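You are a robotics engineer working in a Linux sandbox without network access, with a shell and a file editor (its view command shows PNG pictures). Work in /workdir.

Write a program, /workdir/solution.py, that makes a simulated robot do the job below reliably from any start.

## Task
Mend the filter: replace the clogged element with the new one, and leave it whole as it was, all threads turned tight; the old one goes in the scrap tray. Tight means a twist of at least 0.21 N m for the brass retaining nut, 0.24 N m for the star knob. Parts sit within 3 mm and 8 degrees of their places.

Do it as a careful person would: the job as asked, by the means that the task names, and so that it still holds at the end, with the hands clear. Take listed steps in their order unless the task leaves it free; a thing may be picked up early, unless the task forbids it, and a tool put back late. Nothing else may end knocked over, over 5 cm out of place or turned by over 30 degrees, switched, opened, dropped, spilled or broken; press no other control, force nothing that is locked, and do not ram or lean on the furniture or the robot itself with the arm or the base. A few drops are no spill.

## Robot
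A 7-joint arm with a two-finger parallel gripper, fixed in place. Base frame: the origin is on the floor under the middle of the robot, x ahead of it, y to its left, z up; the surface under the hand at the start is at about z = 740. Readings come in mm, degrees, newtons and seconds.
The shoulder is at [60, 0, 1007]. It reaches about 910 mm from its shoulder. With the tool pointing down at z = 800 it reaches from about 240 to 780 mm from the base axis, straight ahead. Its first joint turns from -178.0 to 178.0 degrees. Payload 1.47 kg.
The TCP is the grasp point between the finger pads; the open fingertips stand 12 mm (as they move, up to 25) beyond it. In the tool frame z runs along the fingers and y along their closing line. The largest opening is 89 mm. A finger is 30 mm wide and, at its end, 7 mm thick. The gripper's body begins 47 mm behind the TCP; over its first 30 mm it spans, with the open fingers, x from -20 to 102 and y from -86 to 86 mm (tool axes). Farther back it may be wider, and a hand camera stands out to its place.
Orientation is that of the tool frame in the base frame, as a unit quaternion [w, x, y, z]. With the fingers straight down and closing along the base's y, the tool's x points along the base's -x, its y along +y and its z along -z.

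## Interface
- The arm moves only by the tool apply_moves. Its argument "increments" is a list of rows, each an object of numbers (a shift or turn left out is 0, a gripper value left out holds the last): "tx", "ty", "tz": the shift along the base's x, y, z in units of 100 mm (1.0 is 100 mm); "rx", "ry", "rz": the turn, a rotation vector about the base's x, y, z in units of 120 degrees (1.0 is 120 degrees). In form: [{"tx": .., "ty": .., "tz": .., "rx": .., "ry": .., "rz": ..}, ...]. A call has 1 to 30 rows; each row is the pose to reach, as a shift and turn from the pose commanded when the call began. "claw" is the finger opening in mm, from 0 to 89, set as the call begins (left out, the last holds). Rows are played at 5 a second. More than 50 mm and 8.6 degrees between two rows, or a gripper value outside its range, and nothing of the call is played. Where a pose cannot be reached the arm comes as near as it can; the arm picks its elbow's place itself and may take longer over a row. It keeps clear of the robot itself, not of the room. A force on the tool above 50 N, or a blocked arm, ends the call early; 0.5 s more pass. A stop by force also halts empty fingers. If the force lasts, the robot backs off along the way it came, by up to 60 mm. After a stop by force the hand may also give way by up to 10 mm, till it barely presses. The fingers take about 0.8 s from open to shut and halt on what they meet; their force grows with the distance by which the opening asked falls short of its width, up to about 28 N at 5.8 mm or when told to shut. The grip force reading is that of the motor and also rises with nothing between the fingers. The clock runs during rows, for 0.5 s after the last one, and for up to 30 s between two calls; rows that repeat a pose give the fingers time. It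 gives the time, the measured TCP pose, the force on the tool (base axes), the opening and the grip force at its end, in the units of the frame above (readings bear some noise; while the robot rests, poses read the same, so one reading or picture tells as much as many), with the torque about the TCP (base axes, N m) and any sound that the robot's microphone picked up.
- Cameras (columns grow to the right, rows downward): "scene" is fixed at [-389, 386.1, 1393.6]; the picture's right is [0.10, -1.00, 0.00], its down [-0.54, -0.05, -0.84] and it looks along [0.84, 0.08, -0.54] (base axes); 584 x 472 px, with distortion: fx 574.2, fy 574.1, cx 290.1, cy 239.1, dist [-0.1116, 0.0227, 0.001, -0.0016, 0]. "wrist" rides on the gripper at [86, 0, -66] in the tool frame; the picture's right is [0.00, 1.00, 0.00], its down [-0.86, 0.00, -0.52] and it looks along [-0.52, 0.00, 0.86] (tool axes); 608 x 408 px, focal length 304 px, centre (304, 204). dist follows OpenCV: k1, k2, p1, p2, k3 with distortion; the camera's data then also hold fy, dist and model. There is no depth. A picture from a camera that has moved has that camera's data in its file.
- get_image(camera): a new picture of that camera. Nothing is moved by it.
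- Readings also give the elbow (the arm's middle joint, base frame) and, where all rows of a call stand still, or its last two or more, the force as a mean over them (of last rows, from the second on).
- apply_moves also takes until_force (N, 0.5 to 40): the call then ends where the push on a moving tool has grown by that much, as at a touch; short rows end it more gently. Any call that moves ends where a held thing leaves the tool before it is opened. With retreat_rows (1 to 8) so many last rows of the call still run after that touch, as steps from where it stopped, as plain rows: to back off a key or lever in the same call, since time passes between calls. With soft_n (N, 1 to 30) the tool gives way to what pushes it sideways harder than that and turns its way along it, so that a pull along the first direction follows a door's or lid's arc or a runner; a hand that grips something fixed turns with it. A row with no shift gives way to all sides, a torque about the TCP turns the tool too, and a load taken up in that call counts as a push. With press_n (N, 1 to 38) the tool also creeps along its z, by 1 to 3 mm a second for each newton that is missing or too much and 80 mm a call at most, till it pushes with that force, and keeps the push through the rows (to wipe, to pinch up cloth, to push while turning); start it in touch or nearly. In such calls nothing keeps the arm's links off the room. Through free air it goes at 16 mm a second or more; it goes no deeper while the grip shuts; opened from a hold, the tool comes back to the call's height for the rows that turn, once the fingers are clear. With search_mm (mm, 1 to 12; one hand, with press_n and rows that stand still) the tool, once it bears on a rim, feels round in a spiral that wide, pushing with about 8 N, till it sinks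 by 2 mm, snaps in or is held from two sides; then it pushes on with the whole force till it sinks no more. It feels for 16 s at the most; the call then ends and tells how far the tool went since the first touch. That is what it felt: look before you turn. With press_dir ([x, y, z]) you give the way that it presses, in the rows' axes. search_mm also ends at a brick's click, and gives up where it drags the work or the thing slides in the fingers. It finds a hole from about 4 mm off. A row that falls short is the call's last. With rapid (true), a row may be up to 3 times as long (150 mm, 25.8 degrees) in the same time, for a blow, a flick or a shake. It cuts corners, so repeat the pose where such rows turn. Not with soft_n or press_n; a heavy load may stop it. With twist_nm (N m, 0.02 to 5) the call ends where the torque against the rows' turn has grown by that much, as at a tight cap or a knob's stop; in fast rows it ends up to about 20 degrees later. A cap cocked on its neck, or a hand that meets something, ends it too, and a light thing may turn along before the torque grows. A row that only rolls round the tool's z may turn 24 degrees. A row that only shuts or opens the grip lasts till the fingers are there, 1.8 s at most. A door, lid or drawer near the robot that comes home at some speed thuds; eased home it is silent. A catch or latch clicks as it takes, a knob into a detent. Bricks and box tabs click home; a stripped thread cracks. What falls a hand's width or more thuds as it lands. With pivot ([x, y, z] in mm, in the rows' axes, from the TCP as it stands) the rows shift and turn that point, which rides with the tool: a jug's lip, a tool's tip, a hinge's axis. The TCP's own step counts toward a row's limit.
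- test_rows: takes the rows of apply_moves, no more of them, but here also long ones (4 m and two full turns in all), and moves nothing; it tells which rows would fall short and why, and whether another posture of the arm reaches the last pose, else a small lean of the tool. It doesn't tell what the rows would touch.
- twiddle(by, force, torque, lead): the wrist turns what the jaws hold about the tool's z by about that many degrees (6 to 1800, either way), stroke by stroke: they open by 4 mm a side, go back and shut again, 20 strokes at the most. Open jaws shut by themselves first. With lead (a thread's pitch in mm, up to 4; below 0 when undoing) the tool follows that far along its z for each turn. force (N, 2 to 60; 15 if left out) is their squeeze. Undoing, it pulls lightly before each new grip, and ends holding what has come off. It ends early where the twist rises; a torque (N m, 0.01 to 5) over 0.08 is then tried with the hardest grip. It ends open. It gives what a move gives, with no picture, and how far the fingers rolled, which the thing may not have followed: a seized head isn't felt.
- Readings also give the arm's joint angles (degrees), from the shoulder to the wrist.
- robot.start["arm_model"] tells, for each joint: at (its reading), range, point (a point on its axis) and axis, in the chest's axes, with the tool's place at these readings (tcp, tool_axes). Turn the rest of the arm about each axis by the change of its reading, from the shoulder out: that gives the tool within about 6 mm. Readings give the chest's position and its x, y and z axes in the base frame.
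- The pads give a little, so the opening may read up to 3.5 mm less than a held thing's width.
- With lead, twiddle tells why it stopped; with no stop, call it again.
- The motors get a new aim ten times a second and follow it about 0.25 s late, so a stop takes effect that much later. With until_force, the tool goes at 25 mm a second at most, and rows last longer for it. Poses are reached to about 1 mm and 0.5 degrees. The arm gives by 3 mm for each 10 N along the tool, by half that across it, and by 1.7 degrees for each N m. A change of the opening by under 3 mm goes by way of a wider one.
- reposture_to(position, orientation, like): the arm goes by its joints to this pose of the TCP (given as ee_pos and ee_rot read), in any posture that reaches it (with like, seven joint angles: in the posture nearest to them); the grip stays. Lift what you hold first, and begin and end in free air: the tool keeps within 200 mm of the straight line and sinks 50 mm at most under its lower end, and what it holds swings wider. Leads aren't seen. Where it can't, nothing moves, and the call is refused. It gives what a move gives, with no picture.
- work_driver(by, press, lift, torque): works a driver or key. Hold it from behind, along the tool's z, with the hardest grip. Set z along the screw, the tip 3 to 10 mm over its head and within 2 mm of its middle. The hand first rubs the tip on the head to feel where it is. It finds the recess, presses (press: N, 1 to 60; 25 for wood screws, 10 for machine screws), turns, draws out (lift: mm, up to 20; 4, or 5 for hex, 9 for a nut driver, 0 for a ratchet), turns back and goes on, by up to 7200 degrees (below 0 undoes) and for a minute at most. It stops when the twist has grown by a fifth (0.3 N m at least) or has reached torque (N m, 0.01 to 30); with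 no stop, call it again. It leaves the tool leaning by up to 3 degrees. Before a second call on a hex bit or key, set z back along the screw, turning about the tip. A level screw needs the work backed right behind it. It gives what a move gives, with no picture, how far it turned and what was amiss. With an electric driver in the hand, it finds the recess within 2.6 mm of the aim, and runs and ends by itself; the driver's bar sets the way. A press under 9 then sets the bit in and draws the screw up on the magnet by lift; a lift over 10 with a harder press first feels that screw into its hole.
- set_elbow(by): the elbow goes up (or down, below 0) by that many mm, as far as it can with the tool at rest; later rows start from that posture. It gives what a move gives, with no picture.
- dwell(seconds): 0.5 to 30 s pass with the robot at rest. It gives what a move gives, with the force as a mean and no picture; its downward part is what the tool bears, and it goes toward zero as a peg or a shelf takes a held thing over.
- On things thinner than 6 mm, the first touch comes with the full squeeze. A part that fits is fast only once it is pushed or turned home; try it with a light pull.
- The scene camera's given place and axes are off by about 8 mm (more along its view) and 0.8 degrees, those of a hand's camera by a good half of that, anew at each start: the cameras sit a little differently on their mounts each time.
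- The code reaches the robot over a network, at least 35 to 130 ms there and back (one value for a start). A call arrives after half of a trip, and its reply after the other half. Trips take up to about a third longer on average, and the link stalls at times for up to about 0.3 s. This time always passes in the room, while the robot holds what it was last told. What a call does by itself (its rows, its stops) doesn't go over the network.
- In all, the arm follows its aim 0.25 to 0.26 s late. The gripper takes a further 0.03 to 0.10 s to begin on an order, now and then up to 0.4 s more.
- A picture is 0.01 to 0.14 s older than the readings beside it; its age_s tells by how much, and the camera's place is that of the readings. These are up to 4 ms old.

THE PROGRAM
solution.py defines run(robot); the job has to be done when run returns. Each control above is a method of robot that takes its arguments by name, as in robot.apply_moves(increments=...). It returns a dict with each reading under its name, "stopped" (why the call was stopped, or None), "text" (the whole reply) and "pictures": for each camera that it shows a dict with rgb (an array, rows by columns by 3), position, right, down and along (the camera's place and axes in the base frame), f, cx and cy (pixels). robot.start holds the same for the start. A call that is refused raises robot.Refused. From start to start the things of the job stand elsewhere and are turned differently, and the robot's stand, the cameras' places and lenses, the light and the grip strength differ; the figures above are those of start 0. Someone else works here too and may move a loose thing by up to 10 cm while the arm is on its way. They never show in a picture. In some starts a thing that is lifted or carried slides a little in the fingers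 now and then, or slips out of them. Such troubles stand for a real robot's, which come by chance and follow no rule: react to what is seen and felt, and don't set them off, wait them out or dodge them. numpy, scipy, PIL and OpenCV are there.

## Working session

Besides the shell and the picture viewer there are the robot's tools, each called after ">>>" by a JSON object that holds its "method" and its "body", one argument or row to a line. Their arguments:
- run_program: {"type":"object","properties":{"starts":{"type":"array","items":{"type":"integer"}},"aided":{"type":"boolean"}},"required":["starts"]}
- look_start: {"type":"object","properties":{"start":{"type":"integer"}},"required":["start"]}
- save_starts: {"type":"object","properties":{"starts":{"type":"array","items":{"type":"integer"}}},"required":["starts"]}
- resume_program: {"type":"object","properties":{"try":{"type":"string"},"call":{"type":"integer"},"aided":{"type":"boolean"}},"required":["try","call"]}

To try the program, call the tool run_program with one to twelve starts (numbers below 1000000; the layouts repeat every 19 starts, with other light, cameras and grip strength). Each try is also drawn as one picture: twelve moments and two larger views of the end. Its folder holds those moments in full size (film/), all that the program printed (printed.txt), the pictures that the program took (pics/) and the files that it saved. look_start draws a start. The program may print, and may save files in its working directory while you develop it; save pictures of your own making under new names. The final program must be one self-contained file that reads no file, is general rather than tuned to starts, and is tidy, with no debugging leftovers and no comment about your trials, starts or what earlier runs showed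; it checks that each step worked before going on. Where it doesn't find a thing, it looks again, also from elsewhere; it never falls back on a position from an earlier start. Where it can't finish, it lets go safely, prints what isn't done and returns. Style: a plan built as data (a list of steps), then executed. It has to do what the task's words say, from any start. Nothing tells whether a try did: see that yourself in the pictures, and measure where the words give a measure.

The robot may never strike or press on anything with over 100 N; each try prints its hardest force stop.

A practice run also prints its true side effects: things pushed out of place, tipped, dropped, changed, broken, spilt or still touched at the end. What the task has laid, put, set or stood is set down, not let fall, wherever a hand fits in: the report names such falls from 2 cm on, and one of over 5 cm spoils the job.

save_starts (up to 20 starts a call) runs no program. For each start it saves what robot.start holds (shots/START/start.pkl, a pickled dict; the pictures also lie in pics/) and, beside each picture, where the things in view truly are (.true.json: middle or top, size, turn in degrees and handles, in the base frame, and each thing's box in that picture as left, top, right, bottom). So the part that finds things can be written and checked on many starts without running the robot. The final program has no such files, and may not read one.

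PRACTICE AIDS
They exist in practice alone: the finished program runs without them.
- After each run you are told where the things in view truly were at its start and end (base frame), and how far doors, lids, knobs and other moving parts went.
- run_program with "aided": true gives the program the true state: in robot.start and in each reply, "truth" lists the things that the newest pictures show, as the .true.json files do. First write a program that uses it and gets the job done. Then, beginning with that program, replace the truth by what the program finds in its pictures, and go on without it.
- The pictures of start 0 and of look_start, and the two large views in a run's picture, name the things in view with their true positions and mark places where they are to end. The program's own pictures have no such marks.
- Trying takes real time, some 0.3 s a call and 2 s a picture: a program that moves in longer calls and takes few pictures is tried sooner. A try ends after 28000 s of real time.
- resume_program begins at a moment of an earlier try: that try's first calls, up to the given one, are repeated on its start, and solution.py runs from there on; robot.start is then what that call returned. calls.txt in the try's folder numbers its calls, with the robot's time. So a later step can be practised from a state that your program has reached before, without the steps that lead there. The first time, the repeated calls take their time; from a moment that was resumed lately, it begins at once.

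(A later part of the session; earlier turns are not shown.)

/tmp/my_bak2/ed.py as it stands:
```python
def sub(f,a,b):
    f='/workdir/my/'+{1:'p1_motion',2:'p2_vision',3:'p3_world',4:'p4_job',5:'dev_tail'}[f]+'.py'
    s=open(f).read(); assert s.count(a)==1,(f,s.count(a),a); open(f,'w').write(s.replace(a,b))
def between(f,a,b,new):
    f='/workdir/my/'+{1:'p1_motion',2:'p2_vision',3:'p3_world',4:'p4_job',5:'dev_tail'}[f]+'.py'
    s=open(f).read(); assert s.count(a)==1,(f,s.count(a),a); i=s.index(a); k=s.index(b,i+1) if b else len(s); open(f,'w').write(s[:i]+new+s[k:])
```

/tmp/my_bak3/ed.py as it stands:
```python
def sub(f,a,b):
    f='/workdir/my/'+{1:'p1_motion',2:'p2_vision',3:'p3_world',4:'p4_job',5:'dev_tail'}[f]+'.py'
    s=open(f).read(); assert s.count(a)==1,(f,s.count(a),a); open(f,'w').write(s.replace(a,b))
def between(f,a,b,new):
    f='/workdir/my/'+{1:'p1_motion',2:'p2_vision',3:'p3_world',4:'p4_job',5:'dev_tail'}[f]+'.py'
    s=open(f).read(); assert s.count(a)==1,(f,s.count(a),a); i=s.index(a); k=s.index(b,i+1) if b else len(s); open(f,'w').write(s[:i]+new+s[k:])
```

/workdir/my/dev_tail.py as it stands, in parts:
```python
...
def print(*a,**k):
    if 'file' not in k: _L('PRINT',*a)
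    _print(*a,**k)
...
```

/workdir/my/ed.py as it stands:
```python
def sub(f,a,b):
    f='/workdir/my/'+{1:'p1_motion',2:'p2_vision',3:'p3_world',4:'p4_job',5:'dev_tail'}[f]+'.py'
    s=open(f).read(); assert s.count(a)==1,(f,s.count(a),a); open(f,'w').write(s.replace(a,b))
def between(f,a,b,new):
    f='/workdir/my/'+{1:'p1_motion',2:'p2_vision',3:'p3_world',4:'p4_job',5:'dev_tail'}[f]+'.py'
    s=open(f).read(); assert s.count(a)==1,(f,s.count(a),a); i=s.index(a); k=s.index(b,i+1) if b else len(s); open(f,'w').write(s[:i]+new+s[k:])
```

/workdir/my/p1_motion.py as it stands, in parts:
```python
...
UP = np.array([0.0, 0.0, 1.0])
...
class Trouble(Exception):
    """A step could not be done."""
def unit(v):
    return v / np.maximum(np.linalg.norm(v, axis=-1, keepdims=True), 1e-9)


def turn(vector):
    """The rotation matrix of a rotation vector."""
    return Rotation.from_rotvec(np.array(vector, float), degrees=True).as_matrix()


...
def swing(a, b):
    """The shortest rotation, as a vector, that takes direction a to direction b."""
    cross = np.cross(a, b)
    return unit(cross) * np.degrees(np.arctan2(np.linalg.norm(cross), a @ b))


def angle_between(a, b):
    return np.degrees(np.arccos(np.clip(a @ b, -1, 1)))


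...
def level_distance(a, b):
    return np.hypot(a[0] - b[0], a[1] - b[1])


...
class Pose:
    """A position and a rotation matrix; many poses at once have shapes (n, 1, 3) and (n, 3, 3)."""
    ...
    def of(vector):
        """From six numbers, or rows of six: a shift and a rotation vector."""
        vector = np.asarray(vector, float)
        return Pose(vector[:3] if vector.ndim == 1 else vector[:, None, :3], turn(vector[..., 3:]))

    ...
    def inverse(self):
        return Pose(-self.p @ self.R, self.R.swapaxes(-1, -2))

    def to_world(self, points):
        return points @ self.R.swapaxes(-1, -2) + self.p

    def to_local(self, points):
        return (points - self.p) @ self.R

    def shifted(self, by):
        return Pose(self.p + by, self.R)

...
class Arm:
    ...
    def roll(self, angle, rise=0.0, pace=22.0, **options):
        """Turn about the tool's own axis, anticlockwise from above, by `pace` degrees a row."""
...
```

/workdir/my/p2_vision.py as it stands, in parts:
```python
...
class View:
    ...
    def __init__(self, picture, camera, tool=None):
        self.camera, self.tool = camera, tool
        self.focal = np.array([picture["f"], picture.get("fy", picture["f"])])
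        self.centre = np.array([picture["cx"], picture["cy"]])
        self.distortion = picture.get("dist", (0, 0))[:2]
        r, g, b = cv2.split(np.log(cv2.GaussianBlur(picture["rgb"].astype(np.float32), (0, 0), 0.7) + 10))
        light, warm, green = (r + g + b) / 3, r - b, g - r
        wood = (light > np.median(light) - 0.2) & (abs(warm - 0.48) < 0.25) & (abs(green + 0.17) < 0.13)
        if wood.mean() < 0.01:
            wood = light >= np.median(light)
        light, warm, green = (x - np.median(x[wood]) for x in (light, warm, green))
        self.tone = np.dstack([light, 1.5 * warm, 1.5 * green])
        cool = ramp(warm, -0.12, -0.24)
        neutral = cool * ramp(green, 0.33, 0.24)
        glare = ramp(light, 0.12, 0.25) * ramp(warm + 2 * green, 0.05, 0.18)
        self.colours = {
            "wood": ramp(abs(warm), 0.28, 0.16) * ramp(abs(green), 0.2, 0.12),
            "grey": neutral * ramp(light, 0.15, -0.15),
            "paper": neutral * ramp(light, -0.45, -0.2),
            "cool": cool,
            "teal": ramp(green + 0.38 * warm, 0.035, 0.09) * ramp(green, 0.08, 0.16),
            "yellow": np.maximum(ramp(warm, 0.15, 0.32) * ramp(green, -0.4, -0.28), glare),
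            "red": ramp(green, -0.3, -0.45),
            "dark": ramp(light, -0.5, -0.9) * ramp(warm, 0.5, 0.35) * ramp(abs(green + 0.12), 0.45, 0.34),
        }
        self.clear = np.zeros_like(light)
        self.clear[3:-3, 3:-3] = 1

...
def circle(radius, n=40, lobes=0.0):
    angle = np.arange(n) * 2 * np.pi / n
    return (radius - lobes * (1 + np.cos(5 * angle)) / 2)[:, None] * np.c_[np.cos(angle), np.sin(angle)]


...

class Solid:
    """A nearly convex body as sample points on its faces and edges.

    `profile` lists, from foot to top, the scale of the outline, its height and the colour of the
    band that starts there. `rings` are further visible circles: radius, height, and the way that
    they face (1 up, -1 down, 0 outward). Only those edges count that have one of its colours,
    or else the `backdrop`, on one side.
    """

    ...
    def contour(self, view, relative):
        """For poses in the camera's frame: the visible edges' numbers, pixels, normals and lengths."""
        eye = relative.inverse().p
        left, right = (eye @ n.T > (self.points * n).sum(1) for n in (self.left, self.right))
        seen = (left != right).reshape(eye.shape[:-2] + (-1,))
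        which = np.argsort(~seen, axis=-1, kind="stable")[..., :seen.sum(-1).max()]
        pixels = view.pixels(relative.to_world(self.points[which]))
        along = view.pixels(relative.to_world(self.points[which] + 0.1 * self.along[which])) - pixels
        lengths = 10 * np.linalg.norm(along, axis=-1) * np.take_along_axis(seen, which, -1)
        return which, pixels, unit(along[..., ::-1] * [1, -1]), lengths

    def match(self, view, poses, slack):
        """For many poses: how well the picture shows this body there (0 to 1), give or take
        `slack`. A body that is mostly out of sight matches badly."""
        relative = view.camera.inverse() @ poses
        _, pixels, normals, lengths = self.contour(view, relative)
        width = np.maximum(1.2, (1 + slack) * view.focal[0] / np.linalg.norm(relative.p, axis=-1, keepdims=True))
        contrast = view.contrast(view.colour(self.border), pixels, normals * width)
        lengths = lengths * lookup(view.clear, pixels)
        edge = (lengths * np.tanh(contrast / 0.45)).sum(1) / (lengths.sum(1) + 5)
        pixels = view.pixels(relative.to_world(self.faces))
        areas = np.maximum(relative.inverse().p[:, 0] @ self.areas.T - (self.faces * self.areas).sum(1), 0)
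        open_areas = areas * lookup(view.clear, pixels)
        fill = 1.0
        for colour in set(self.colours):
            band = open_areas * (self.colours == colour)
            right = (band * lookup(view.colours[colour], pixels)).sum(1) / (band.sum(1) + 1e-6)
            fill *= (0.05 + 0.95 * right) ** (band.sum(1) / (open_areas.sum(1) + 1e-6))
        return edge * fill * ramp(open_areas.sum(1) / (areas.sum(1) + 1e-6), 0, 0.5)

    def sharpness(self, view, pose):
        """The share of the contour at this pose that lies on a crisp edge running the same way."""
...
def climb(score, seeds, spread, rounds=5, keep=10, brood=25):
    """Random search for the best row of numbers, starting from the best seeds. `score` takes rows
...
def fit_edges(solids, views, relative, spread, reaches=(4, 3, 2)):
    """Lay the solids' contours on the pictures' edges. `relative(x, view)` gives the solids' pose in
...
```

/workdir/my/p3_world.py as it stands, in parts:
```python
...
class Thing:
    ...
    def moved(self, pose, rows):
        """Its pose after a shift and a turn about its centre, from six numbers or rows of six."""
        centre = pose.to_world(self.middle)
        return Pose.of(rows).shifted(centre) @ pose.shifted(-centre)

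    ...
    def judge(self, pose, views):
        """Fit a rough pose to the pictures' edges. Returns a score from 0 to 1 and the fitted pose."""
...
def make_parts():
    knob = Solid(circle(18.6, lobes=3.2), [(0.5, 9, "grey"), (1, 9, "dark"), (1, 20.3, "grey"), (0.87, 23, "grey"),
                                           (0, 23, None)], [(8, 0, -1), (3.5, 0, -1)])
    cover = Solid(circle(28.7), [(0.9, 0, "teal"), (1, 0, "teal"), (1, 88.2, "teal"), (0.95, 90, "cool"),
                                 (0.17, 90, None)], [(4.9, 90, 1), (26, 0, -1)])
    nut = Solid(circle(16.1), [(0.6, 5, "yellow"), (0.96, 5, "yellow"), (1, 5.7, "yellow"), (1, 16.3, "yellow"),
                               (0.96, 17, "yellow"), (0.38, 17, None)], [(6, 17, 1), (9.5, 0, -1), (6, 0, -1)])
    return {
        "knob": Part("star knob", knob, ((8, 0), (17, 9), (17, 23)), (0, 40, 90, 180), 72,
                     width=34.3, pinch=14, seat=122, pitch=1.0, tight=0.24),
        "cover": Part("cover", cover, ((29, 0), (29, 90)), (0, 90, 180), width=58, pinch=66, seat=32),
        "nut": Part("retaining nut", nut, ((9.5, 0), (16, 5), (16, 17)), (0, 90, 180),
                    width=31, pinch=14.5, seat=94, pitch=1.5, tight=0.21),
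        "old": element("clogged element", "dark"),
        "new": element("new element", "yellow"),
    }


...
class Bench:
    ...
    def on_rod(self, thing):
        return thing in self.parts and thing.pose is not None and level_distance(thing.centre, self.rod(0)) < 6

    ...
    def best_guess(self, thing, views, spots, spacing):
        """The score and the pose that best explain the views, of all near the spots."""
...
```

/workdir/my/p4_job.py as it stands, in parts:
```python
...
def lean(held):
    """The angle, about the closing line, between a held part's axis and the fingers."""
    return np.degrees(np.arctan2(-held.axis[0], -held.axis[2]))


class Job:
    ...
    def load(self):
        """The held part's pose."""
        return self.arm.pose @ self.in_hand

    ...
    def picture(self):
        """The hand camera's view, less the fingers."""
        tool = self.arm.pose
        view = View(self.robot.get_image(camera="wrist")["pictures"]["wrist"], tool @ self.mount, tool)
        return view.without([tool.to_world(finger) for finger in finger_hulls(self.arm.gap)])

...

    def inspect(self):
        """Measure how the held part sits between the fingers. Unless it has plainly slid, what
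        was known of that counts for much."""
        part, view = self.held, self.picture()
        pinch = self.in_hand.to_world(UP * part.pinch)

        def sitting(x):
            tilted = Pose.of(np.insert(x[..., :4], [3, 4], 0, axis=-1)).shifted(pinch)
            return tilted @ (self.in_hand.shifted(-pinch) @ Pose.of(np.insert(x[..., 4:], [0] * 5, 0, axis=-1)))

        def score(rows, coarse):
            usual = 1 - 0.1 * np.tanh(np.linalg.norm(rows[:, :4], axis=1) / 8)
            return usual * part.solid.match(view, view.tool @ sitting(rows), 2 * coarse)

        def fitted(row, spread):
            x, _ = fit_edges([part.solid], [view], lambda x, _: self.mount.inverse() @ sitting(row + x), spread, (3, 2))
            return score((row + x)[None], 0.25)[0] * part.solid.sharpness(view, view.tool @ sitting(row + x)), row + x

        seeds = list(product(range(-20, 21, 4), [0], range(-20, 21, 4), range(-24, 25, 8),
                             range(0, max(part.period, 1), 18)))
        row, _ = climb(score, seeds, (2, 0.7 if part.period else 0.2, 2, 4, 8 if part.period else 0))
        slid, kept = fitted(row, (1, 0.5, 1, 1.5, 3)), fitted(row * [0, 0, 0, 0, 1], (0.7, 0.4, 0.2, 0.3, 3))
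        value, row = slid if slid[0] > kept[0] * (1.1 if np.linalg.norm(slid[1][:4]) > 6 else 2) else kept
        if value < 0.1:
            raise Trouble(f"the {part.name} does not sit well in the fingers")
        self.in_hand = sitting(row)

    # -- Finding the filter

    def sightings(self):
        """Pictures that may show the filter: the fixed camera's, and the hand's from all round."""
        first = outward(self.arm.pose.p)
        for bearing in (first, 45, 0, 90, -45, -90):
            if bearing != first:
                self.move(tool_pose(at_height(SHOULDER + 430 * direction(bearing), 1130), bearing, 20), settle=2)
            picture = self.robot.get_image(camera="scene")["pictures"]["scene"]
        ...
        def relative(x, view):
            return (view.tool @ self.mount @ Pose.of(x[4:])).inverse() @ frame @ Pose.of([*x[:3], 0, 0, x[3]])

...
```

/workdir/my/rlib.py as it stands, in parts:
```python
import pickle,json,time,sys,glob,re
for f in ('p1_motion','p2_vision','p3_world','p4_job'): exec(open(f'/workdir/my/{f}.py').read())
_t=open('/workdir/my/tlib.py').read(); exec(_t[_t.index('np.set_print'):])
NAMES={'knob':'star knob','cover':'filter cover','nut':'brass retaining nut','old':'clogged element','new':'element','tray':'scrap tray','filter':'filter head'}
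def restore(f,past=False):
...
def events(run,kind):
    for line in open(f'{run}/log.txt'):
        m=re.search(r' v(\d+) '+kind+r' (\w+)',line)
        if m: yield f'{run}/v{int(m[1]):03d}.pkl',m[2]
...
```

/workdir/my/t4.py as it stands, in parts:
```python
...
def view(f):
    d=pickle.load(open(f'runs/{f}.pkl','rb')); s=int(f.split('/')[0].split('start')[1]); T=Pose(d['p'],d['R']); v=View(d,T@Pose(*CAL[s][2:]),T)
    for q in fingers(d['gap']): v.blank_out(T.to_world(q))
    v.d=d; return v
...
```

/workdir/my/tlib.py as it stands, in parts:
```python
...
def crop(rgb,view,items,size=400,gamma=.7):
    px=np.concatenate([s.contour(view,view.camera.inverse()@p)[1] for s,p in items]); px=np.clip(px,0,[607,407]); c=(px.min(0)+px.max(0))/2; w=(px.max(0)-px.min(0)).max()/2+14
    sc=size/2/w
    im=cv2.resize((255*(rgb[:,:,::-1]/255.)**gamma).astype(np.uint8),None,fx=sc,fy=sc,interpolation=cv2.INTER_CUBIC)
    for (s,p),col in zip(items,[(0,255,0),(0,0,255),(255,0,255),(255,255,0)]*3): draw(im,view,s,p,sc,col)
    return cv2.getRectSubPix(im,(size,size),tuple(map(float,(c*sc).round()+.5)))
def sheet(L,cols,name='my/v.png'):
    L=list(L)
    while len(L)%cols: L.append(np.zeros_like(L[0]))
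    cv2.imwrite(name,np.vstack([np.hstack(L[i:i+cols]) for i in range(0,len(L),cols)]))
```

View /workdir/my/v1.png

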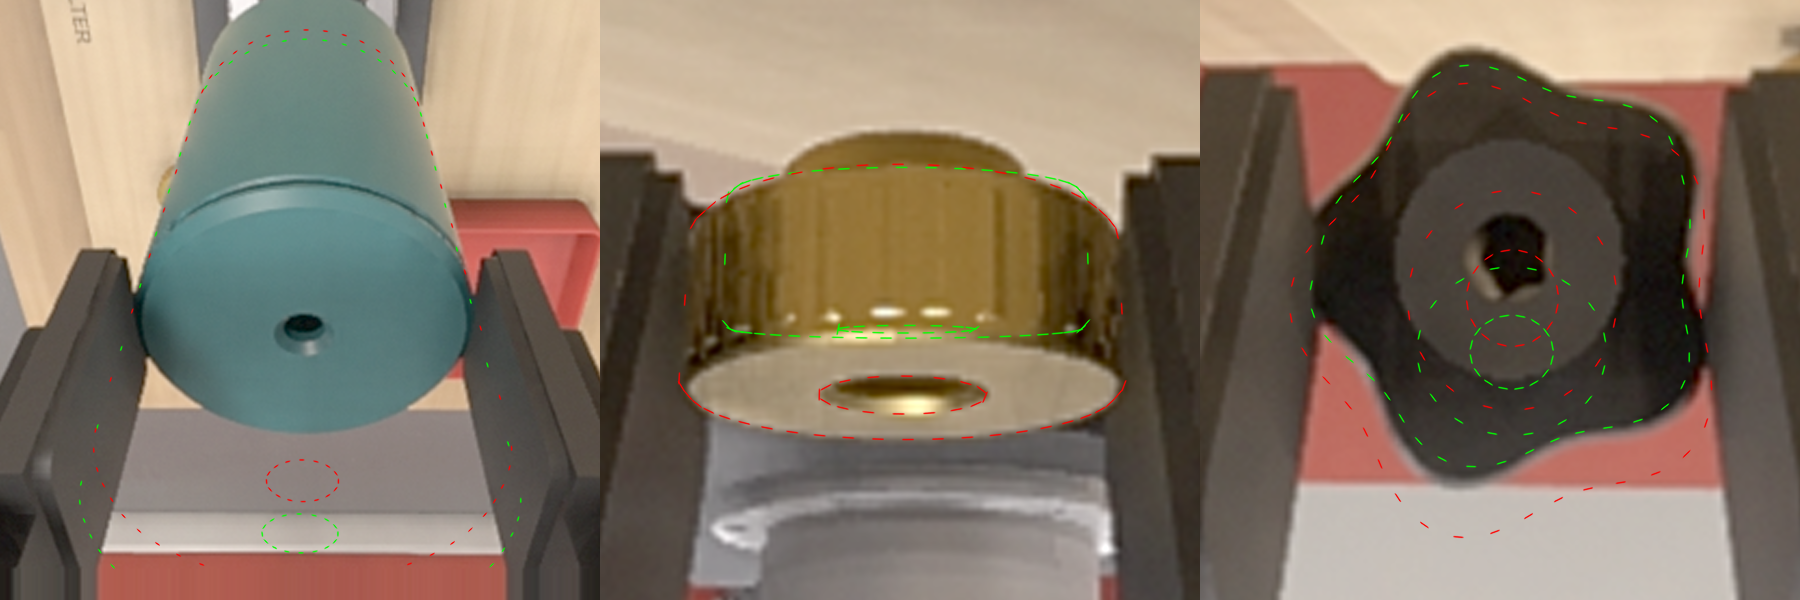

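View /workdir/my/v.png

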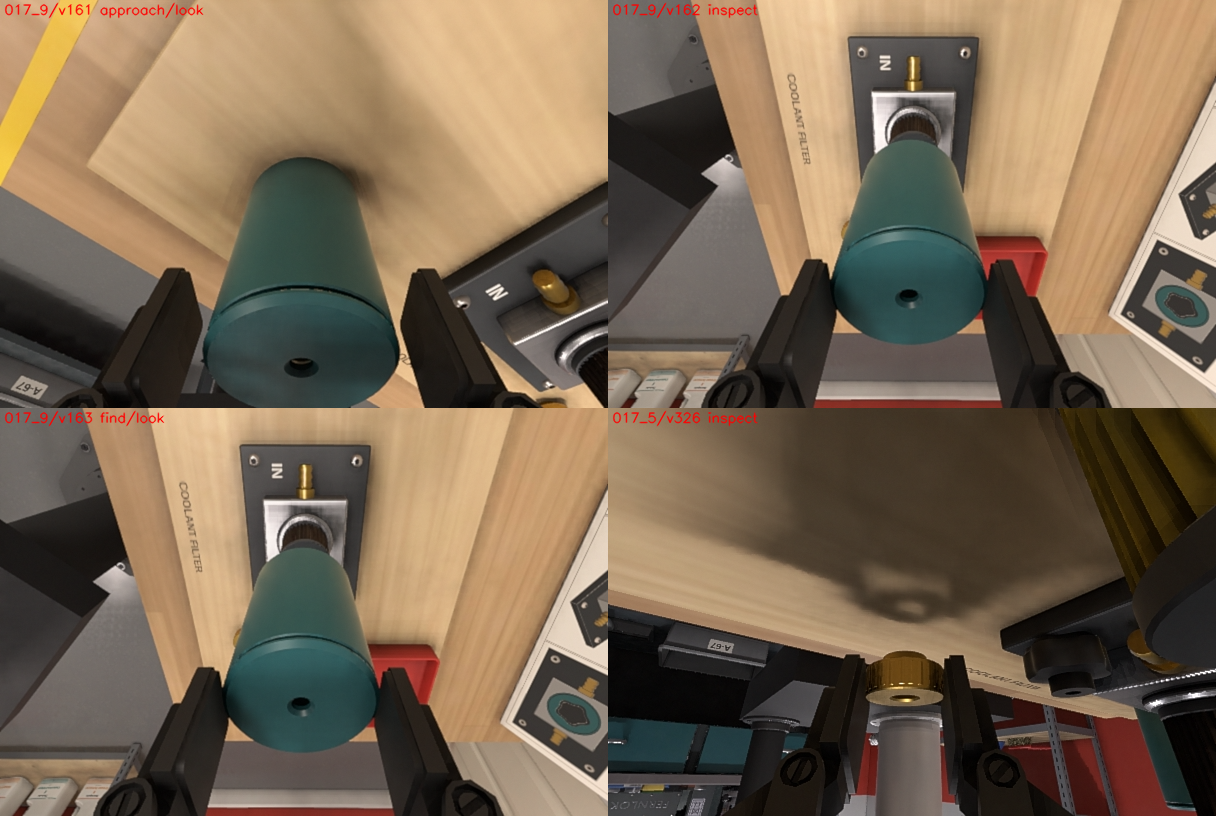

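```bash
cd /workdir && python3 - <<'E'
exec(open('my/ed.py').read())
between(2,'class Solid:','    def match(self','''def samples(outline, profile):
    """Points on the faces (with area vectors and colours) and on the edges (with their direction and
    the normals left and right) of a body. `profile` lists, from foot to top, the scale of the
    outline, its height and the colour of the band that starts there."""
    levels, bands = [], []
    for (s0, z0, colour), (s1, z1, _) in zip(profile, profile[1:]):
        n = max(1, round(abs(z1 - z0) / 12))
        levels += list(np.linspace((s0, z0), (s1, z1), n, endpoint=False))
        bands += [colour] * n
    grid = np.array([np.c_[outline * s, np.full(len(outline), z)] for s, z in levels + [profile[-1][:2]]])
    around = np.roll(grid, -1, 1) - grid
    middles = grid + around / 2
    areas = np.cross((around[1:] + around[:-1]) / 2, np.diff(middles, axis=0))
    edges = [(middles[1:-1], around[1:-1], areas[:-1], areas[1:]),
             ((grid[1:] + grid[:-1]) / 2, np.diff(grid, axis=0), np.roll(areas, 1, 1), areas)]
    edges = np.concatenate([np.stack(e, -2).reshape(-1, 4, 3) for e in edges])
    edges = edges[np.linalg.norm(unit(edges[:, 2]) - unit(edges[:, 3]), axis=1) > 0.01]
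    faces = (middles[1:] + middles[:-1]) / 2
    return faces.reshape(-1, 3), areas.reshape(-1, 3), np.repeat(bands, len(outline)), edges


class Solid:
    """A nearly convex body, perhaps on a narrower round `hub` (radius, length).

    `rings` are further visible circles: radius, height, and the way that they face (1 up, -1 down,
    0 outward). Only those edges count that have one of its colours, or else the `backdrop`, on one side.
    """

    def __init__(self, outline, profile, rings=(), hub=None, backdrop=None):
        _, self.shoulder, colour = profile[0]
        self.girth = np.linalg.norm(outline, axis=1).mean()
        pieces = [samples(outline, profile)]
        if hub:
            pieces.append(samples(circle(hub[0], 20), [(0.5, 0, colour), (1, 0, colour), (1, hub[1], None)]))
        self.faces, self.areas, self.colours, edges = map(np.concatenate, zip(*pieces))
        self.border = [backdrop] if backdrop else self.colours
        for radius, z, way in rings:
            n = int(np.clip(2 * radius, 16, 40))
            ring = np.c_[circle(radius, n), np.full(n, z)]
            along = np.cross(UP, ring) * 2 * np.pi / n
            normal = np.tile(way * UP, (n, 1)) if way else ring * [1, 1, 0]
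            edges = np.concatenate([edges, np.stack([ring, along, normal, 0 * ring], 1)])
        self.points, self.along, self.left, self.right = edges.swapaxes(0, 1)

    def exposed(self, points, eye):
        """For eyes of shape (..., 1, 3): which of the points are not on the hub behind the body."""
        exposed = np.ones(eye.shape[:-2] + (len(points),), bool)
        hub = points[:, 2] < self.shoulder
        rays = eye - points[hub]
        crossing = points[hub] + rays * (self.shoulder - points[hub, 2:]) / np.maximum(rays[..., 2:], 1e-6)
        exposed[..., hub] = np.linalg.norm(crossing[..., :2], axis=-1) > self.girth
        return exposed

    def contour(self, view, relative):
        """For poses in the camera's frame: the visible edges' numbers, pixels, normals and lengths."""
        eye = relative.inverse().p.reshape(relative.R.shape[:-2] + (1, 3))
        left, right = (eye[..., 0, :] @ n.T > (self.points * n).sum(1) for n in (self.left, self.right))
        seen = (left != right) & self.exposed(self.points, eye)
        which = np.argsort(~seen, axis=-1, kind="stable")[..., :seen.sum(-1).max()]
        pixels = view.pixels(relative.to_world(self.points[which]))
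        along = view.pixels(relative.to_world(self.points[which] + 0.1 * self.along[which])) - pixels
        lengths = 10 * np.linalg.norm(along, axis=-1) * np.take_along_axis(seen, which, -1)
        return which, pixels, unit(along[..., ::-1] * [1, -1]), lengths

''')
sub(2,'''        areas = np.maximum(relative.inverse().p[:, 0] @ self.areas.T - (self.faces * self.areas).sum(1), 0)
''','''        eye = relative.inverse().p
        areas = np.maximum(eye[:, 0] @ self.areas.T - (self.faces * self.areas).sum(1), 0) * self.exposed(self.faces, eye)
''')
between(3,'    knob = Solid(','    cover = Solid','''    knob = Solid(circle(18.6, lobes=3.2), [(0.5, 7.5, "black"), (1, 9.5, "black"), (1, 20.3, "black"),
                                           (0.87, 23, "black"), (0, 23, None)], [(9, 0, -1), (3, 0, -1)], (9, 7))
''')
sub(3,'[(6, 17, 1), (9.5, 0, -1), (6, 0, -1)])','[(6, 17, 1), (9.5, 0, -1), (6, 0, -1)], (9.5, 5))')
sub(2,'''        self.clear = np.zeros_like(light)''','''        self.colours["black"] = self.colour(["grey", "dark"])
        self.clear = np.zeros_like(light)''')
E
cat > my/t19.py <<'E'
# overlay the knob / nut model at a multi-view fit, large
exec(open('my/rlib.py').read())
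k=sys.argv[1]; R=[restore('runs/'+f+'.pkl',True) for f in sys.argv[2:]]; j=R[0][0]; th=j.things[k]; V=[r[1] for r in R]; t=R[-1][2]['truth'][NAMES[k]]
s,p=j.bench.best_guess(th,V[:3],np.array(t['centre'])+[(x,y,0) for x,y in product(range(-10,11,5),repeat=2)],5)
x,sh=fit_edges([th.solid],V,lambda x,v:v.camera.inverse()@th.moved(p,x),(2,2,2,3,3,3)); p=th.moved(p,x)
print(s,x,sh,p.to_world(th.middle)-t['centre'],angle_between(p.axis,UP))
sheet([crop(r[2]['rgb'],r[1],[(th.solid,p)],440,.5) for r in R],3)
E
python3 my/t19.py knob 017_start1/v04{6,7,8,9} 017_start1/v05{0,7}
```

```text
0.7021876427849392 [-0.37 -0.02 -0.08 -0.03 -0.63  0.26] 0.7798996976065229 [-0.44  0.32 -0.65] 90.62261410204957
```

View /workdir/my/v.png

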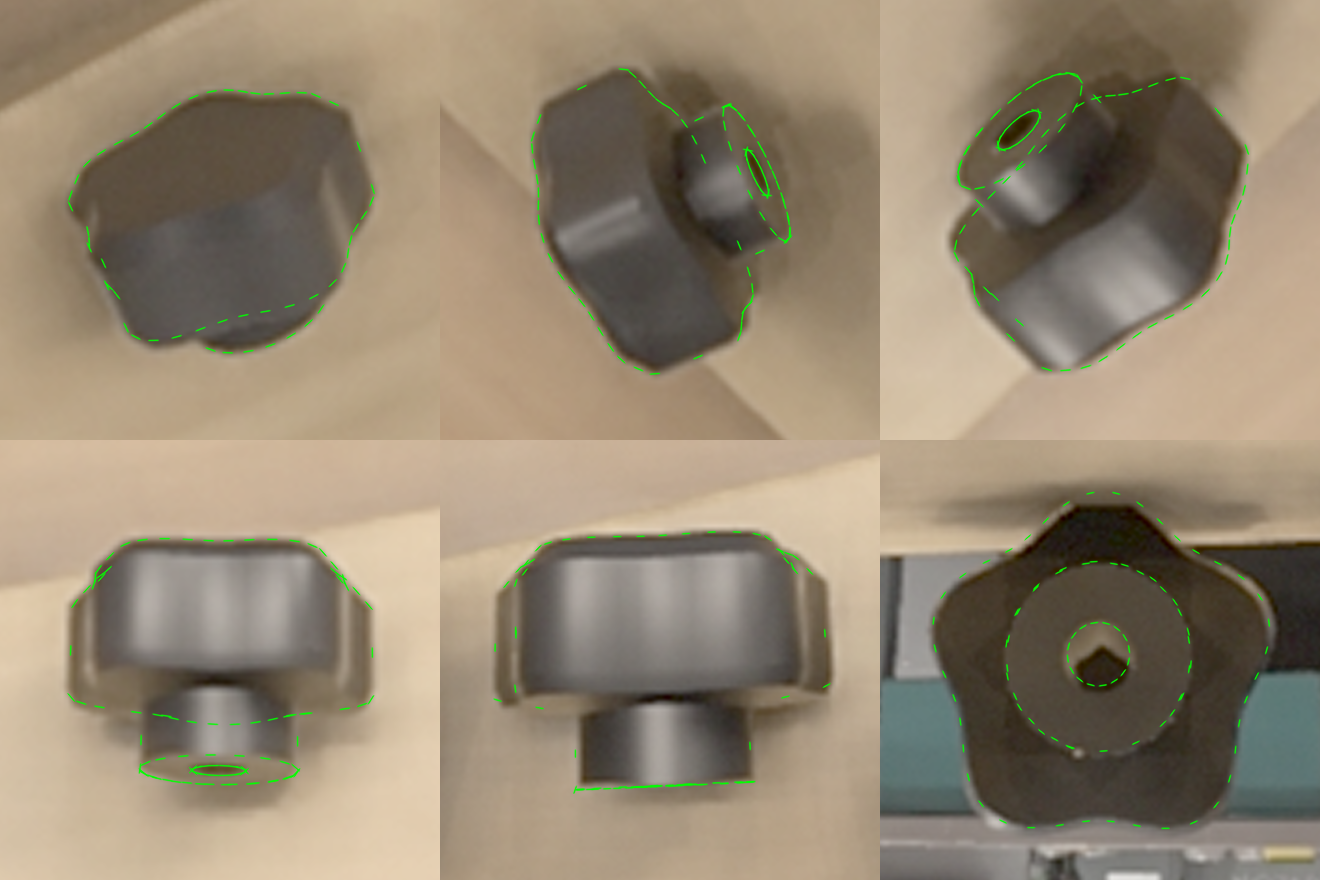

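```bash
cd /workdir && sed -i "s#exec(open(f'/workdir/my/{f}.py').read())#exec(open(f\"{__import__('os').environ.get('SRC','/workdir/my')}/{f}.py\").read())#" my/rlib.py && head -3 my/rlib.py && cat > my/t20.py <<'E'
# near recognition of parts with a true prior, scores by class
exec(open('my/rlib.py').read())
import collections
R=collections.defaultdict(list); keys=sys.argv[1].split(',')
for run in sys.argv[2:]:
  for run in sorted(glob.glob('runs/'+run)):
    for f,k in events(run,'recognise'):
        if k not in keys: continue
        j,v,d=restore(f,True); th=j.things[k]; b=j.bench; t=d['truth'].get(NAMES[k])
        if th.pose is None or t is None: continue
        if abs(th.tilt-t['tilt'])>12 or np.linalg.norm(th.centre-t['centre'])>6: continue
        rod=b.on_rod(th); key=k+'_rod'*int(rod)+str(round(t['tilt']/10)*10)
        if len(R[key])>=70: continue
        s,p=th.judge((b.search_rod if rod else b.search_near)(th,v),[v]); c=p.to_world(th.middle)
        R[key].append((s,level_distance(c,t['centre']),c[2]-t['centre'][2],f))
for k,r in sorted(R.items()):
    print(k,len(r),'score',np.percentile([x[0] for x in r],[0,5,25,50]),'err',np.percentile([x[1] for x in r],[50,90,100]),'z',np.percentile([x[2] for x in r],[0,50,100]),min(r)[3][5:-4])
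E
(SRC=/tmp/my_bak3 python3 my/t20.py knob,nut '018*' '017*' > /tmp/a.txt & python3 my/t20.py knob,nut '018*' '017*' > /tmp/b.txt; wait); cat /tmp/a.txt; echo; cat /tmp/b.txt
```

```text
import pickle,json,time,sys,glob,re
for f in ('p1_motion','p2_vision','p3_world','p4_job'): exec(open(f"{__import__('os').environ.get('SRC','/workdir/my')}/{f}.py").read())
_t=open('/workdir/my/tlib.py').read(); exec(_t[_t.index('np.set_print'):])
knob0 41 score [0.66 0.7  0.75 0.78] err [0.44 0.7  0.86] z [-0.34  0.37  1.17] 017_start5/v271
knob180 15 score [0.35 0.36 0.41 0.67] err [0.64 1.13 1.29] z [-1.63 -0.06 -0.06] 017_start5/v292
knob90 1 score [0.21 0.21 0.21 0.21] err [30.56 30.56 30.56] z [-0.56 -0.56 -0.56] 017_start1/v121
knob_rod0 60 score [0.66 0.74 0.82 0.86] err [0.56 1.05 1.69] z [-2.1   0.15  1.56] 018_start13/v078
nut0 70 score [0.74 0.77 0.8  0.82] err [0.29 0.66 0.75] z [-0.34 -0.06  1.17] 018_start11/v032
nut180 40 score [0.07 0.08 0.32 0.44] err [0.53 7.37 8.45] z [-0.06 -0.06  0.37] 017_start9/v429
nut90 7 score [0.61 0.62 0.65 0.83] err [0.46 2.39 2.5 ] z [0.44 0.44 0.87] 017_start5/v319
nut_rod0 62 score [0.68 0.72 0.75 0.77] err [0.45 0.99 1.23] z [-1.78  0.06  1.39] 018_start11/v026

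knob0 41 score [0.67 0.74 0.78 0.81] err [0.45 0.77 0.88] z [-0.34  0.37  1.17] 018_start15/v068
knob180 15 score [0.39 0.41 0.53 0.79] err [0.9  4.34 6.41] z [-1.63 -0.06 -0.06] 017_start5/v292
knob90 1 score [0.41 0.41 0.41 0.41] err [1.91 1.91 1.91] z [-0.56 -0.56 -0.56] 017_start1/v121
knob_rod0 60 score [0.65 0.72 0.79 0.89] err [0.59 1.03 1.36] z [-2.   -0.06  1.36] 018_start15/v075
nut0 70 score [0.74 0.77 0.8  0.82] err [0.29 0.66 0.75] z [-0.34 -0.06  1.17] 018_start11/v032
nut180 40 score [0.14 0.15 0.48 0.5 ] err [0.4  4.76 4.96] z [-0.06 -0.06  0.37] 017_start9/v496
nut90 7 score [0.57 0.57 0.64 0.84] err [0.49 3.22 3.51] z [0.44 0.44 0.87] 017_start5/v319
nut_rod0 62 score [0.68 0.72 0.75 0.77] err [0.45 0.99 1.23] z [-1.78  0.06  1.39] 018_start11/v026
```

```bash
cd /workdir && cat > my/t21.py <<'E'
# in-hand measurement: actual priors and deliberately wrong ones
exec(open('my/rlib.py').read())
import collections
rng=np.random.default_rng(1); N=collections.Counter(); bad=collections.Counter(); E=collections.defaultdict(list); cnt=collections.Counter(); t0=time.time()
NP=int(sys.argv[1])
for run in sys.argv[2:]:
  for run in sorted(glob.glob('runs/'+run)):
    for f,k in events(run,'inspect'):
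        j,v,d=restore(f); j.picture=lambda:v; t=d['truth'].get(NAMES[k]); p=j.held; was=j.in_hand
        if t is None: continue
        key=k+('' if abs(lean(was))<15 else '_lean'); cnt[run,key]+=1
        if cnt[run,key]>(6 if 'lean' in key else 2): continue
        off=v.tool.to_local(np.array(t['centre']))-was.to_world(p.middle); true=was.shifted(off*[1,0,1])
        dt=lambda q:min(abs(angle_between((v.tool@q).axis,UP)-t['tilt']),abs(180-angle_between((v.tool@q).axis,UP)-t['tilt']))
        if np.linalg.norm(off)>3 or dt(was)>4: print('  slide',f[5:-4],k,off.round(),'tilt',round(dt(was)),'lean',round(lean(was)))
        for i in range(1+NP*(dt(was)<4)):
            if i==0: j.in_hand=was
            else:
                a=rng.uniform(-70,70); r=rng.uniform(4,min(26,p.height/2+8)); s=r*np.array([np.sin(np.radians(a)),0,np.cos(np.radians(a))]); j.in_hand=p.moved(true,np.array([*-s,0,rng.normal()*5,0]))
            try: j.inspect(); e=np.linalg.norm((v.tool@j.in_hand).to_world(p.middle)-t['centre']); a=dt(j.in_hand)
            except Trouble: e=a=99
            kk=key,i>0; N[kk]+=1; E[kk].append(e)
            if e>3 or a>5: bad[kk]+=1; print('BAD',f[5:-4],k,'prior' if i==0 else f's{s.round()}',round(e,1),round(a))
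for kk in sorted(N): print(kk,bad[kk],'/',N[kk],np.percentile(E[kk],[50,90]))
print(time.time()-t0)
E
(SRC=/tmp/my_bak3 python3 my/t21.py 1 '018*' '017*' '016*' > /tmp/a.txt & python3 my/t21.py 1 '018*' '017*' '016*' > /tmp/b.txt; wait); cat /tmp/a.txt; echo; grep -v slide /tmp/b.txt
```

```text
  slide 018_start10/v025 nut [-0.  0.  4.] tilt 0 lean 0
BAD 018_start10/v036 new s[-9.  0. 20.] 3.0 1
BAD 018_start10/v044 new s[-1.  0.  7.] 4.0 2
BAD 018_start11/v068 knob s[-15.   0.   9.] 7.2 8
  slide 018_start12/v055 cover [-0. -0. 14.] tilt 1 lean 0
BAD 018_start13/v040 new s[ 5.  0. 13.] 4.5 0
BAD 018_start15/v019 knob s[-9.  0. 13.] 2.2 6
BAD 018_start15/v045 new s[-2.  0. 12.] 3.1 1
BAD 018_start15/v047 new s[-7.  0.  8.] 4.4 1
  slide 018_start17/v038 old [-0. -0.  5.] tilt 0 lean 0
BAD 018_start17/v051 nut prior 3.1 1
BAD 018_start6/v052 nut s[-7.  0.  3.] 3.9 5
BAD 018_start7/v017 knob s[-10.   0.   4.] 4.9 7
BAD 018_start7/v043 new s[-3.  0.  5.] 4.1 2
BAD 017_start1/v019 knob s[-10.   0.   4.] 4.1 5
BAD 017_start1/v039 knob prior 16.6 7
BAD 017_start1/v039 knob s[-15.   0.   7.] 13.3 6
  slide 017_start1/v079 knob [-4. -1. -5.] tilt 16 lean 45
BAD 017_start1/v079 knob prior 6.2 16
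BAD 017_start1/v087 knob prior 14.3 16
BAD 017_start1/v087 knob s[-16.   0.  10.] 11.7 4
  slide 017_start1/v112 knob [-6.  0. -6.] tilt 1 lean 45
BAD 017_start1/v112 knob prior 8.3 1
BAD 017_start1/v112 knob s[-2.  0.  6.] 7.6 5
BAD 017_start1/v120 knob s[-7.  0. 16.] 15.1 7
  slide 017_start1/v132 knob [ 8.  1. -7.] tilt 28 lean -50
BAD 017_start1/v132 knob prior 10.3 28
BAD 017_start5/v318 nut s[1. 0. 5.] 6.1 5
BAD 017_start5/v326 nut prior 23.6 11
BAD 017_start5/v326 nut s[-4.  0.  4.] 12.1 14
BAD 017_start9/v019 knob s[-9.  0.  3.] 6.0 7
  slide 017_start9/v045 knob [ 0. -0.  4.] tilt 1 lean 130
BAD 017_start9/v045 knob prior 9.5 31
BAD 017_start9/v045 knob s[11.  0. 11.] 8.3 29
  slide 017_start9/v162 cover [ 0.  0. 25.] tilt 0 lean 0
BAD 017_start9/v162 cover prior 30.8 1
BAD 017_start9/v173 cover s[-0.  0. 15.] 3.9 6
BAD 017_start9/v405 nut s[-3.  0.  5.] 5.6 5
BAD 016_start14/v019 knob s[-4.  0. 13.] 5.8 7
BAD 016_start14/v042 new s[4. 0. 8.] 4.2 1
  slide 016_start14/v044 new [ 3. -0. -2.] tilt 1 lean -1
BAD 016_start14/v044 new prior 3.7 1
BAD 016_start2/v027 nut s[-5.  0. 16.] 3.9 4
  slide 016_start2/v038 new [-13.   0.  12.] tilt 20 lean 40
BAD 016_start2/v038 new prior 1.7 7
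  slide 016_start7/v025 knob [ 2.  2. -1.] tilt 37 lean -28
BAD 016_start7/v025 knob prior 6.7 21
('cover', False) 1 / 30 [0.63 0.98]
('cover', True) 0 / 30 [0.75 0.89]
('cover_lean', False) 0 / 3 [0.94 2.01]
('cover_lean', True) 1 / 3 [0.86 3.32]
('knob', False) 0 / 28 [0.9  1.34]
('knob', True) 6 / 28 [1.86 5.17]
('knob_lean', False) 7 / 8 [ 8.91 15.  ]
('knob_lean', True) 5 / 5 [11.68 14.43]
('new', False) 1 / 30 [0.8  1.35]
('new', True) 6 / 30 [2.08 4.07]
('new_lean', False) 1 / 5 [0.78 2.34]
('new_lean', True) 1 / 4 [1.55 2.84]
('nut', False) 1 / 30 [0.79 1.42]
('nut', True) 2 / 30 [1.46 2.56]
('nut_lean', False) 1 / 3 [ 1.14 19.14]
('nut_lean', True) 3 / 3 [ 6.06 10.89]
('old', False) 0 / 12 [0.77 0.98]
('old', True) 0 / 12 [1.06 2.  ]
97.84955549240112

BAD 018_start10/v036 new s[-9.  0. 20.] 3.0 1
BAD 018_start10/v044 new s[-1.  0.  7.] 4.0 2
BAD 018_start11/v068 knob s[-15.   0.   9.] 7.6 7
BAD 018_start13/v040 new s[ 5.  0. 13.] 4.5 0
BAD 018_start13/v062 knob s[-5.  0.  6.] 3.2 2
BAD 018_start15/v019 knob s[-9.  0. 13.] 4.2 6
BAD 018_start15/v045 new s[-2.  0. 12.] 3.1 1
BAD 018_start15/v047 new s[-7.  0.  8.] 4.4 1
BAD 018_start17/v051 nut prior 3.1 1
BAD 018_start6/v052 nut s[-7.  0.  3.] 3.9 5
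BAD 018_start7/v017 knob s[-10.   0.   4.] 5.3 6
BAD 018_start7/v043 new s[-3.  0.  5.] 4.1 2
BAD 018_start9/v074 knob s[ 8.  0. 12.] 3.2 4
BAD 017_start1/v019 knob s[-10.   0.   4.] 3.7 4
BAD 017_start1/v079 knob prior 6.2 16
BAD 017_start1/v087 knob s[-16.   0.  10.] 18.7 0
BAD 017_start1/v112 knob prior 23.5 11
BAD 017_start1/v112 knob s[-2.  0.  6.] 22.9 12
BAD 017_start1/v132 knob prior 10.3 28
BAD 017_start5/v031 knob s[-6.  0. 15.] 5.3 5
BAD 017_start5/v318 nut s[1. 0. 5.] 5.2 3
BAD 017_start5/v326 nut prior 22.4 12
BAD 017_start5/v326 nut s[-4.  0.  4.] 21.7 13
BAD 017_start9/v019 knob s[-9.  0.  3.] 5.7 6
BAD 017_start9/v162 cover prior 30.8 1
BAD 017_start9/v173 cover s[-0.  0. 15.] 3.9 6
BAD 017_start9/v405 nut s[-3.  0.  5.] 3.7 3
BAD 016_start14/v019 knob s[-4.  0. 13.] 4.9 5
BAD 016_start14/v042 new s[4. 0. 8.] 4.2 1
BAD 016_start14/v044 new prior 3.7 1
BAD 016_start2/v027 nut s[-5.  0. 16.] 3.9 4
BAD 016_start2/v038 new prior 1.7 7
BAD 016_start7/v025 knob prior 7.3 33
('cover', False) 1 / 30 [0.63 0.98]
('cover', True) 0 / 30 [0.75 0.89]
('cover_lean', False) 0 / 3 [0.94 2.01]
('cover_lean', True) 1 / 3 [0.86 3.32]
('knob', False) 0 / 28 [0.75 1.26]
('knob', True) 9 / 28 [2.24 5.32]
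('knob_lean', False) 4 / 8 [ 3.7  14.26]
('knob_lean', True) 2 / 5 [ 1.02 21.22]
('new', False) 1 / 30 [0.8  1.35]
('new', True) 6 / 30 [2.08 4.07]
('new_lean', False) 1 / 5 [0.78 2.34]
('new_lean', True) 1 / 4 [1.55 2.84]
('nut', False) 1 / 30 [0.79 1.42]
('nut', True) 2 / 30 [1.46 2.56]
('nut_lean', False) 1 / 3 [ 1.2  18.13]
('nut_lean', True) 3 / 3 [ 5.22 18.41]
('old', False) 0 / 12 [0.77 0.98]
('old', True) 0 / 12 [1.06 2.  ]
110.28092813491821
```

```bash
cd /workdir && python3 - <<'E'
exec(open('my/ed.py').read())
between(4,'    def inspect(self):','    # -- Finding the filter','''    def inspect(self):
        """Measure how the held part sits between the fingers: most likely as it did, else sunk
        straight down, and only if the picture plainly says so shifted and tilted anyhow."""
        part, view = self.held, self.picture()
        down = unit(-view.tool.R[2] * [1, 0, 1])
        hinge = Pose(self.in_hand.to_world(UP * part.pinch), turn(swing(UP, down)))

        def sitting(x):
            """From a shift across, sideways and down, a tilt between the pads and a spin."""
            slide, spin = np.insert(x[..., :4], [3, 4], 0, axis=-1), np.insert(x[..., 4:], [0] * 5, 0, axis=-1)
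            return hinge @ Pose.of(slide) @ (hinge.inverse() @ self.in_hand @ Pose.of(spin))

        def score(rows, coarse):
            return part.solid.match(view, view.tool @ sitting(rows), 2 * coarse, colour_weight=W[0])

        def fitted(across, sunk, tilts, odds):
            seeds = np.array(list(product(across, [0], sunk, tilts, range(0, max(part.period, 1), 18))))
            free = seeds.std(0) > 0
            row, _ = climb(score, seeds, free * (2, 0, 2, 4, 8))
            x, _ = fit_edges([part.solid], [view], lambda x, _: self.mount.inverse() @ sitting(row + x),
                             np.where(free, (1, 1, 1, 1.5, 3), (0.7, 0.4, 0.2, 0.3, 3)), (3, 2))
            value = score((row + x)[None], 0.25)[0] * part.solid.sharpness(view, view.tool @ sitting(row + x))
            return odds * value, sitting(row + x)

        sunk = range(-12, int(part.height / 3) + 16, 4)
        self.cases=[fitted([0], [0], [0], 1), fitted([0], sunk, [0], W[1]),
                          fitted(range(-12, 13, 4), sunk, range(-32, 33, 8), W[2])]
        value, pose = max(self.cases, key=lambda case: case[0])
        if value < 0.06:
            raise Trouble(f"the {part.name} does not sit well in the fingers")
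        self.in_hand = pose

''')
sub(2,'def match(self, view, poses, slack):','def match(self, view, poses, slack, colour_weight=1.0):')
sub(2,'return edge * fill * ramp','return edge * fill ** colour_weight * ramp')
E
cat > my/t21.py <<'E'
# in-hand measurement: actual priors and deliberately wrong ones; dumps all cases
exec(open('my/rlib.py').read())
import collections
W=[float(sys.argv[1]),1,1]; out=[]
rng=np.random.default_rng(1); cnt=collections.Counter(); t0=time.time()
for run in sys.argv[3:]:
  for run in sorted(glob.glob('runs/'+run)):
    for f,k in events(run,'inspect'):
        j,v,d=restore(f); j.picture=lambda:v; t=d['truth'].get(NAMES[k]); p=j.held; was=j.in_hand
        if t is None: continue
        key=k+('' if abs(lean(was))<15 else '_lean'); cnt[run,key]+=1
        if cnt[run,key]>(6 if 'lean' in key else 2): continue
        off=v.tool.to_local(np.array(t['centre']))-was.to_world(p.middle); true=was.shifted(off*[1,0,1])
        dt=lambda q:min(abs(angle_between((v.tool@q).axis,UP)-t['tilt']),abs(180-angle_between((v.tool@q).axis,UP)-t['tilt']))
        for mode in ('prior','sunk','free')[:3 if dt(was)<4 else 1]:
            down=-v.tool.R[2]*[1,0,1]
            if mode=='prior': j.in_hand=was
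            elif mode=='sunk': j.in_hand=(was if np.linalg.norm(off)<2 else true).shifted(-down*rng.uniform(2,p.height/4+10))
            else: j.in_hand=p.moved(true,np.array([*(-down*rng.uniform(-3,12)+[rng.uniform(-8,8),0,0]),0,rng.normal()*10,0]))
            try: j.inspect()
            except Trouble: pass
            out.append((f[5:-4],key,mode,[(s,np.linalg.norm((v.tool@q).to_world(p.middle)-t['centre']),dt(q)) for s,q in j.cases]))
pickle.dump(out,open(sys.argv[2],'wb')); print(time.time()-t0,len(out))
E
cat > my/t22.py <<'E'
import pickle,sys,numpy as np,collections
np.set_printoptions(precision=2,suppress=True,linewidth=170)
out=pickle.load(open(sys.argv[1],'rb'))
def ev(w,show=False):
    N=collections.Counter(); B=collections.Counter(); E=collections.defaultdict(list)
    for f,k,m,c in out:
        c=np.array(c); i=np.argmax(c[:,0]*w); kk=(m,'lean' in k); N[kk]+=1; E[kk].append(min(c[i,1],8))
        if c[i,1]>3 or c[i,2]>5:
            B[kk]+=1
            if show and m!='free': print(f,k,m,i,c.round(2).tolist())
    return ' '.join(f"{m}{'L'*l} {B[m,l]}/{N[m,l]} {np.mean(E[m,l]):.2f}" for m,l in sorted(N))
if len(sys.argv)>2: print(ev([1,*map(float,sys.argv[2:])],True))
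else:
  for a in (.95,.85,.7):
    for b in (.85,.75,.65,.5): print(a,b,ev([1,a,b]))
E
(python3 my/t21.py 1 /tmp/w1.pkl '018*' '017*' '016*' & python3 my/t21.py 0.4 /tmp/w4.pkl '018*' '017*' '016*'; wait); python3 my/t22.py /tmp/w1.pkl; echo;  python3 my/t22.py /tmp/w4.pkl
```

```text
324.64901089668274 439
326.6124777793884 439
0.95 0.85 free 21/130 1.70 freeL 9/15 3.53 prior 4/130 0.92 priorL 6/19 2.50 sunk 4/130 0.95 sunkL 2/15 1.71
0.95 0.75 free 24/130 1.76 freeL 10/15 3.45 prior 2/130 0.81 priorL 5/19 2.28 sunk 1/130 0.82 sunkL 1/15 1.54
0.95 0.65 free 28/130 1.90 freeL 10/15 3.67 prior 1/130 0.79 priorL 5/19 2.29 sunk 0/130 0.80 sunkL 1/15 1.54
0.95 0.5 free 35/130 2.13 freeL 11/15 3.73 prior 1/130 0.79 priorL 5/19 2.13 sunk 0/130 0.80 sunkL 1/15 1.47
0.85 0.85 free 17/130 1.60 freeL 9/15 3.57 prior 6/130 1.00 priorL 6/19 2.56 sunk 8/130 1.20 sunkL 5/15 2.82
0.85 0.75 free 22/130 1.72 freeL 9/15 3.53 prior 4/130 0.85 priorL 5/19 2.28 sunk 3/130 0.91 sunkL 2/15 1.71
0.85 0.65 free 24/130 1.77 freeL 10/15 3.45 prior 1/130 0.79 priorL 5/19 2.28 sunk 0/130 0.81 sunkL 1/15 1.54
0.85 0.5 free 33/130 2.07 freeL 11/15 3.73 prior 1/130 0.79 priorL 5/19 2.13 sunk 0/130 0.80 sunkL 1/15 1.55
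0.7 0.85 free 16/130 1.59 freeL 9/15 3.78 prior 7/130 1.05 priorL 6/19 2.57 sunk 15/130 1.59 sunkL 9/15 3.58
0.7 0.75 free 17/130 1.61 freeL 9/15 3.46 prior 5/130 0.92 priorL 5/19 2.35 sunk 15/130 1.56 sunkL 5/15 2.92
0.7 0.65 free 21/130 1.69 freeL 9/15 3.57 prior 1/130 0.80 priorL 5/19 2.29 sunk 5/130 0.99 sunkL 2/15 1.71
0.7 0.5 free 26/130 1.86 freeL 11/15 3.98 prior 1/130 0.80 priorL 5/19 2.22 sunk 0/130 0.80 sunkL 1/15 1.54

0.95 0.85 free 26/130 1.86 freeL 9/15 3.27 prior 7/130 0.98 priorL 5/19 2.24 sunk 7/130 0.98 sunkL 1/15 1.53
0.95 0.75 free 29/130 1.94 freeL 9/15 3.15 prior 1/130 0.80 priorL 5/19 2.24 sunk 0/130 0.80 sunkL 1/15 1.53
0.95 0.65 free 33/130 2.08 freeL 9/15 3.15 prior 1/130 0.80 priorL 5/19 2.17 sunk 0/130 0.80 sunkL 1/15 1.53
0.95 0.5 free 42/130 2.34 freeL 10/15 3.23 prior 1/130 0.80 priorL 5/19 2.30 sunk 0/130 0.80 sunkL 1/15 1.45
0.85 0.85 free 23/130 1.78 freeL 9/15 3.18 prior 9/130 1.06 priorL 5/19 2.26 sunk 12/130 1.24 sunkL 3/15 2.18
0.85 0.75 free 26/130 1.87 freeL 9/15 3.22 prior 4/130 0.85 priorL 5/19 2.24 sunk 6/130 0.95 sunkL 1/15 1.53
0.85 0.65 free 29/130 1.95 freeL 9/15 3.15 prior 1/130 0.79 priorL 5/19 2.17 sunk 0/130 0.80 sunkL 1/15 1.53
0.85 0.5 free 39/130 2.27 freeL 10/15 3.23 prior 1/130 0.79 priorL 5/19 2.14 sunk 0/130 0.80 sunkL 1/15 1.45
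0.7 0.85 free 23/130 1.78 freeL 9/15 3.17 prior 12/130 1.14 priorL 5/19 2.26 sunk 24/130 1.81 sunkL 5/15 2.69
0.7 0.75 free 23/130 1.78 freeL 9/15 3.17 prior 6/130 0.95 priorL 5/19 2.27 sunk 19/130 1.63 sunkL 4/15 2.36
0.7 0.65 free 26/130 1.85 freeL 9/15 3.27 prior 1/130 0.80 priorL 5/19 2.18 sunk 7/130 1.00 sunkL 2/15 1.96
0.7 0.5 free 31/130 2.07 freeL 10/15 3.46 prior 1/130 0.80 priorL 5/19 2.21 sunk 0/130 0.80 sunkL 1/15 1.53
```

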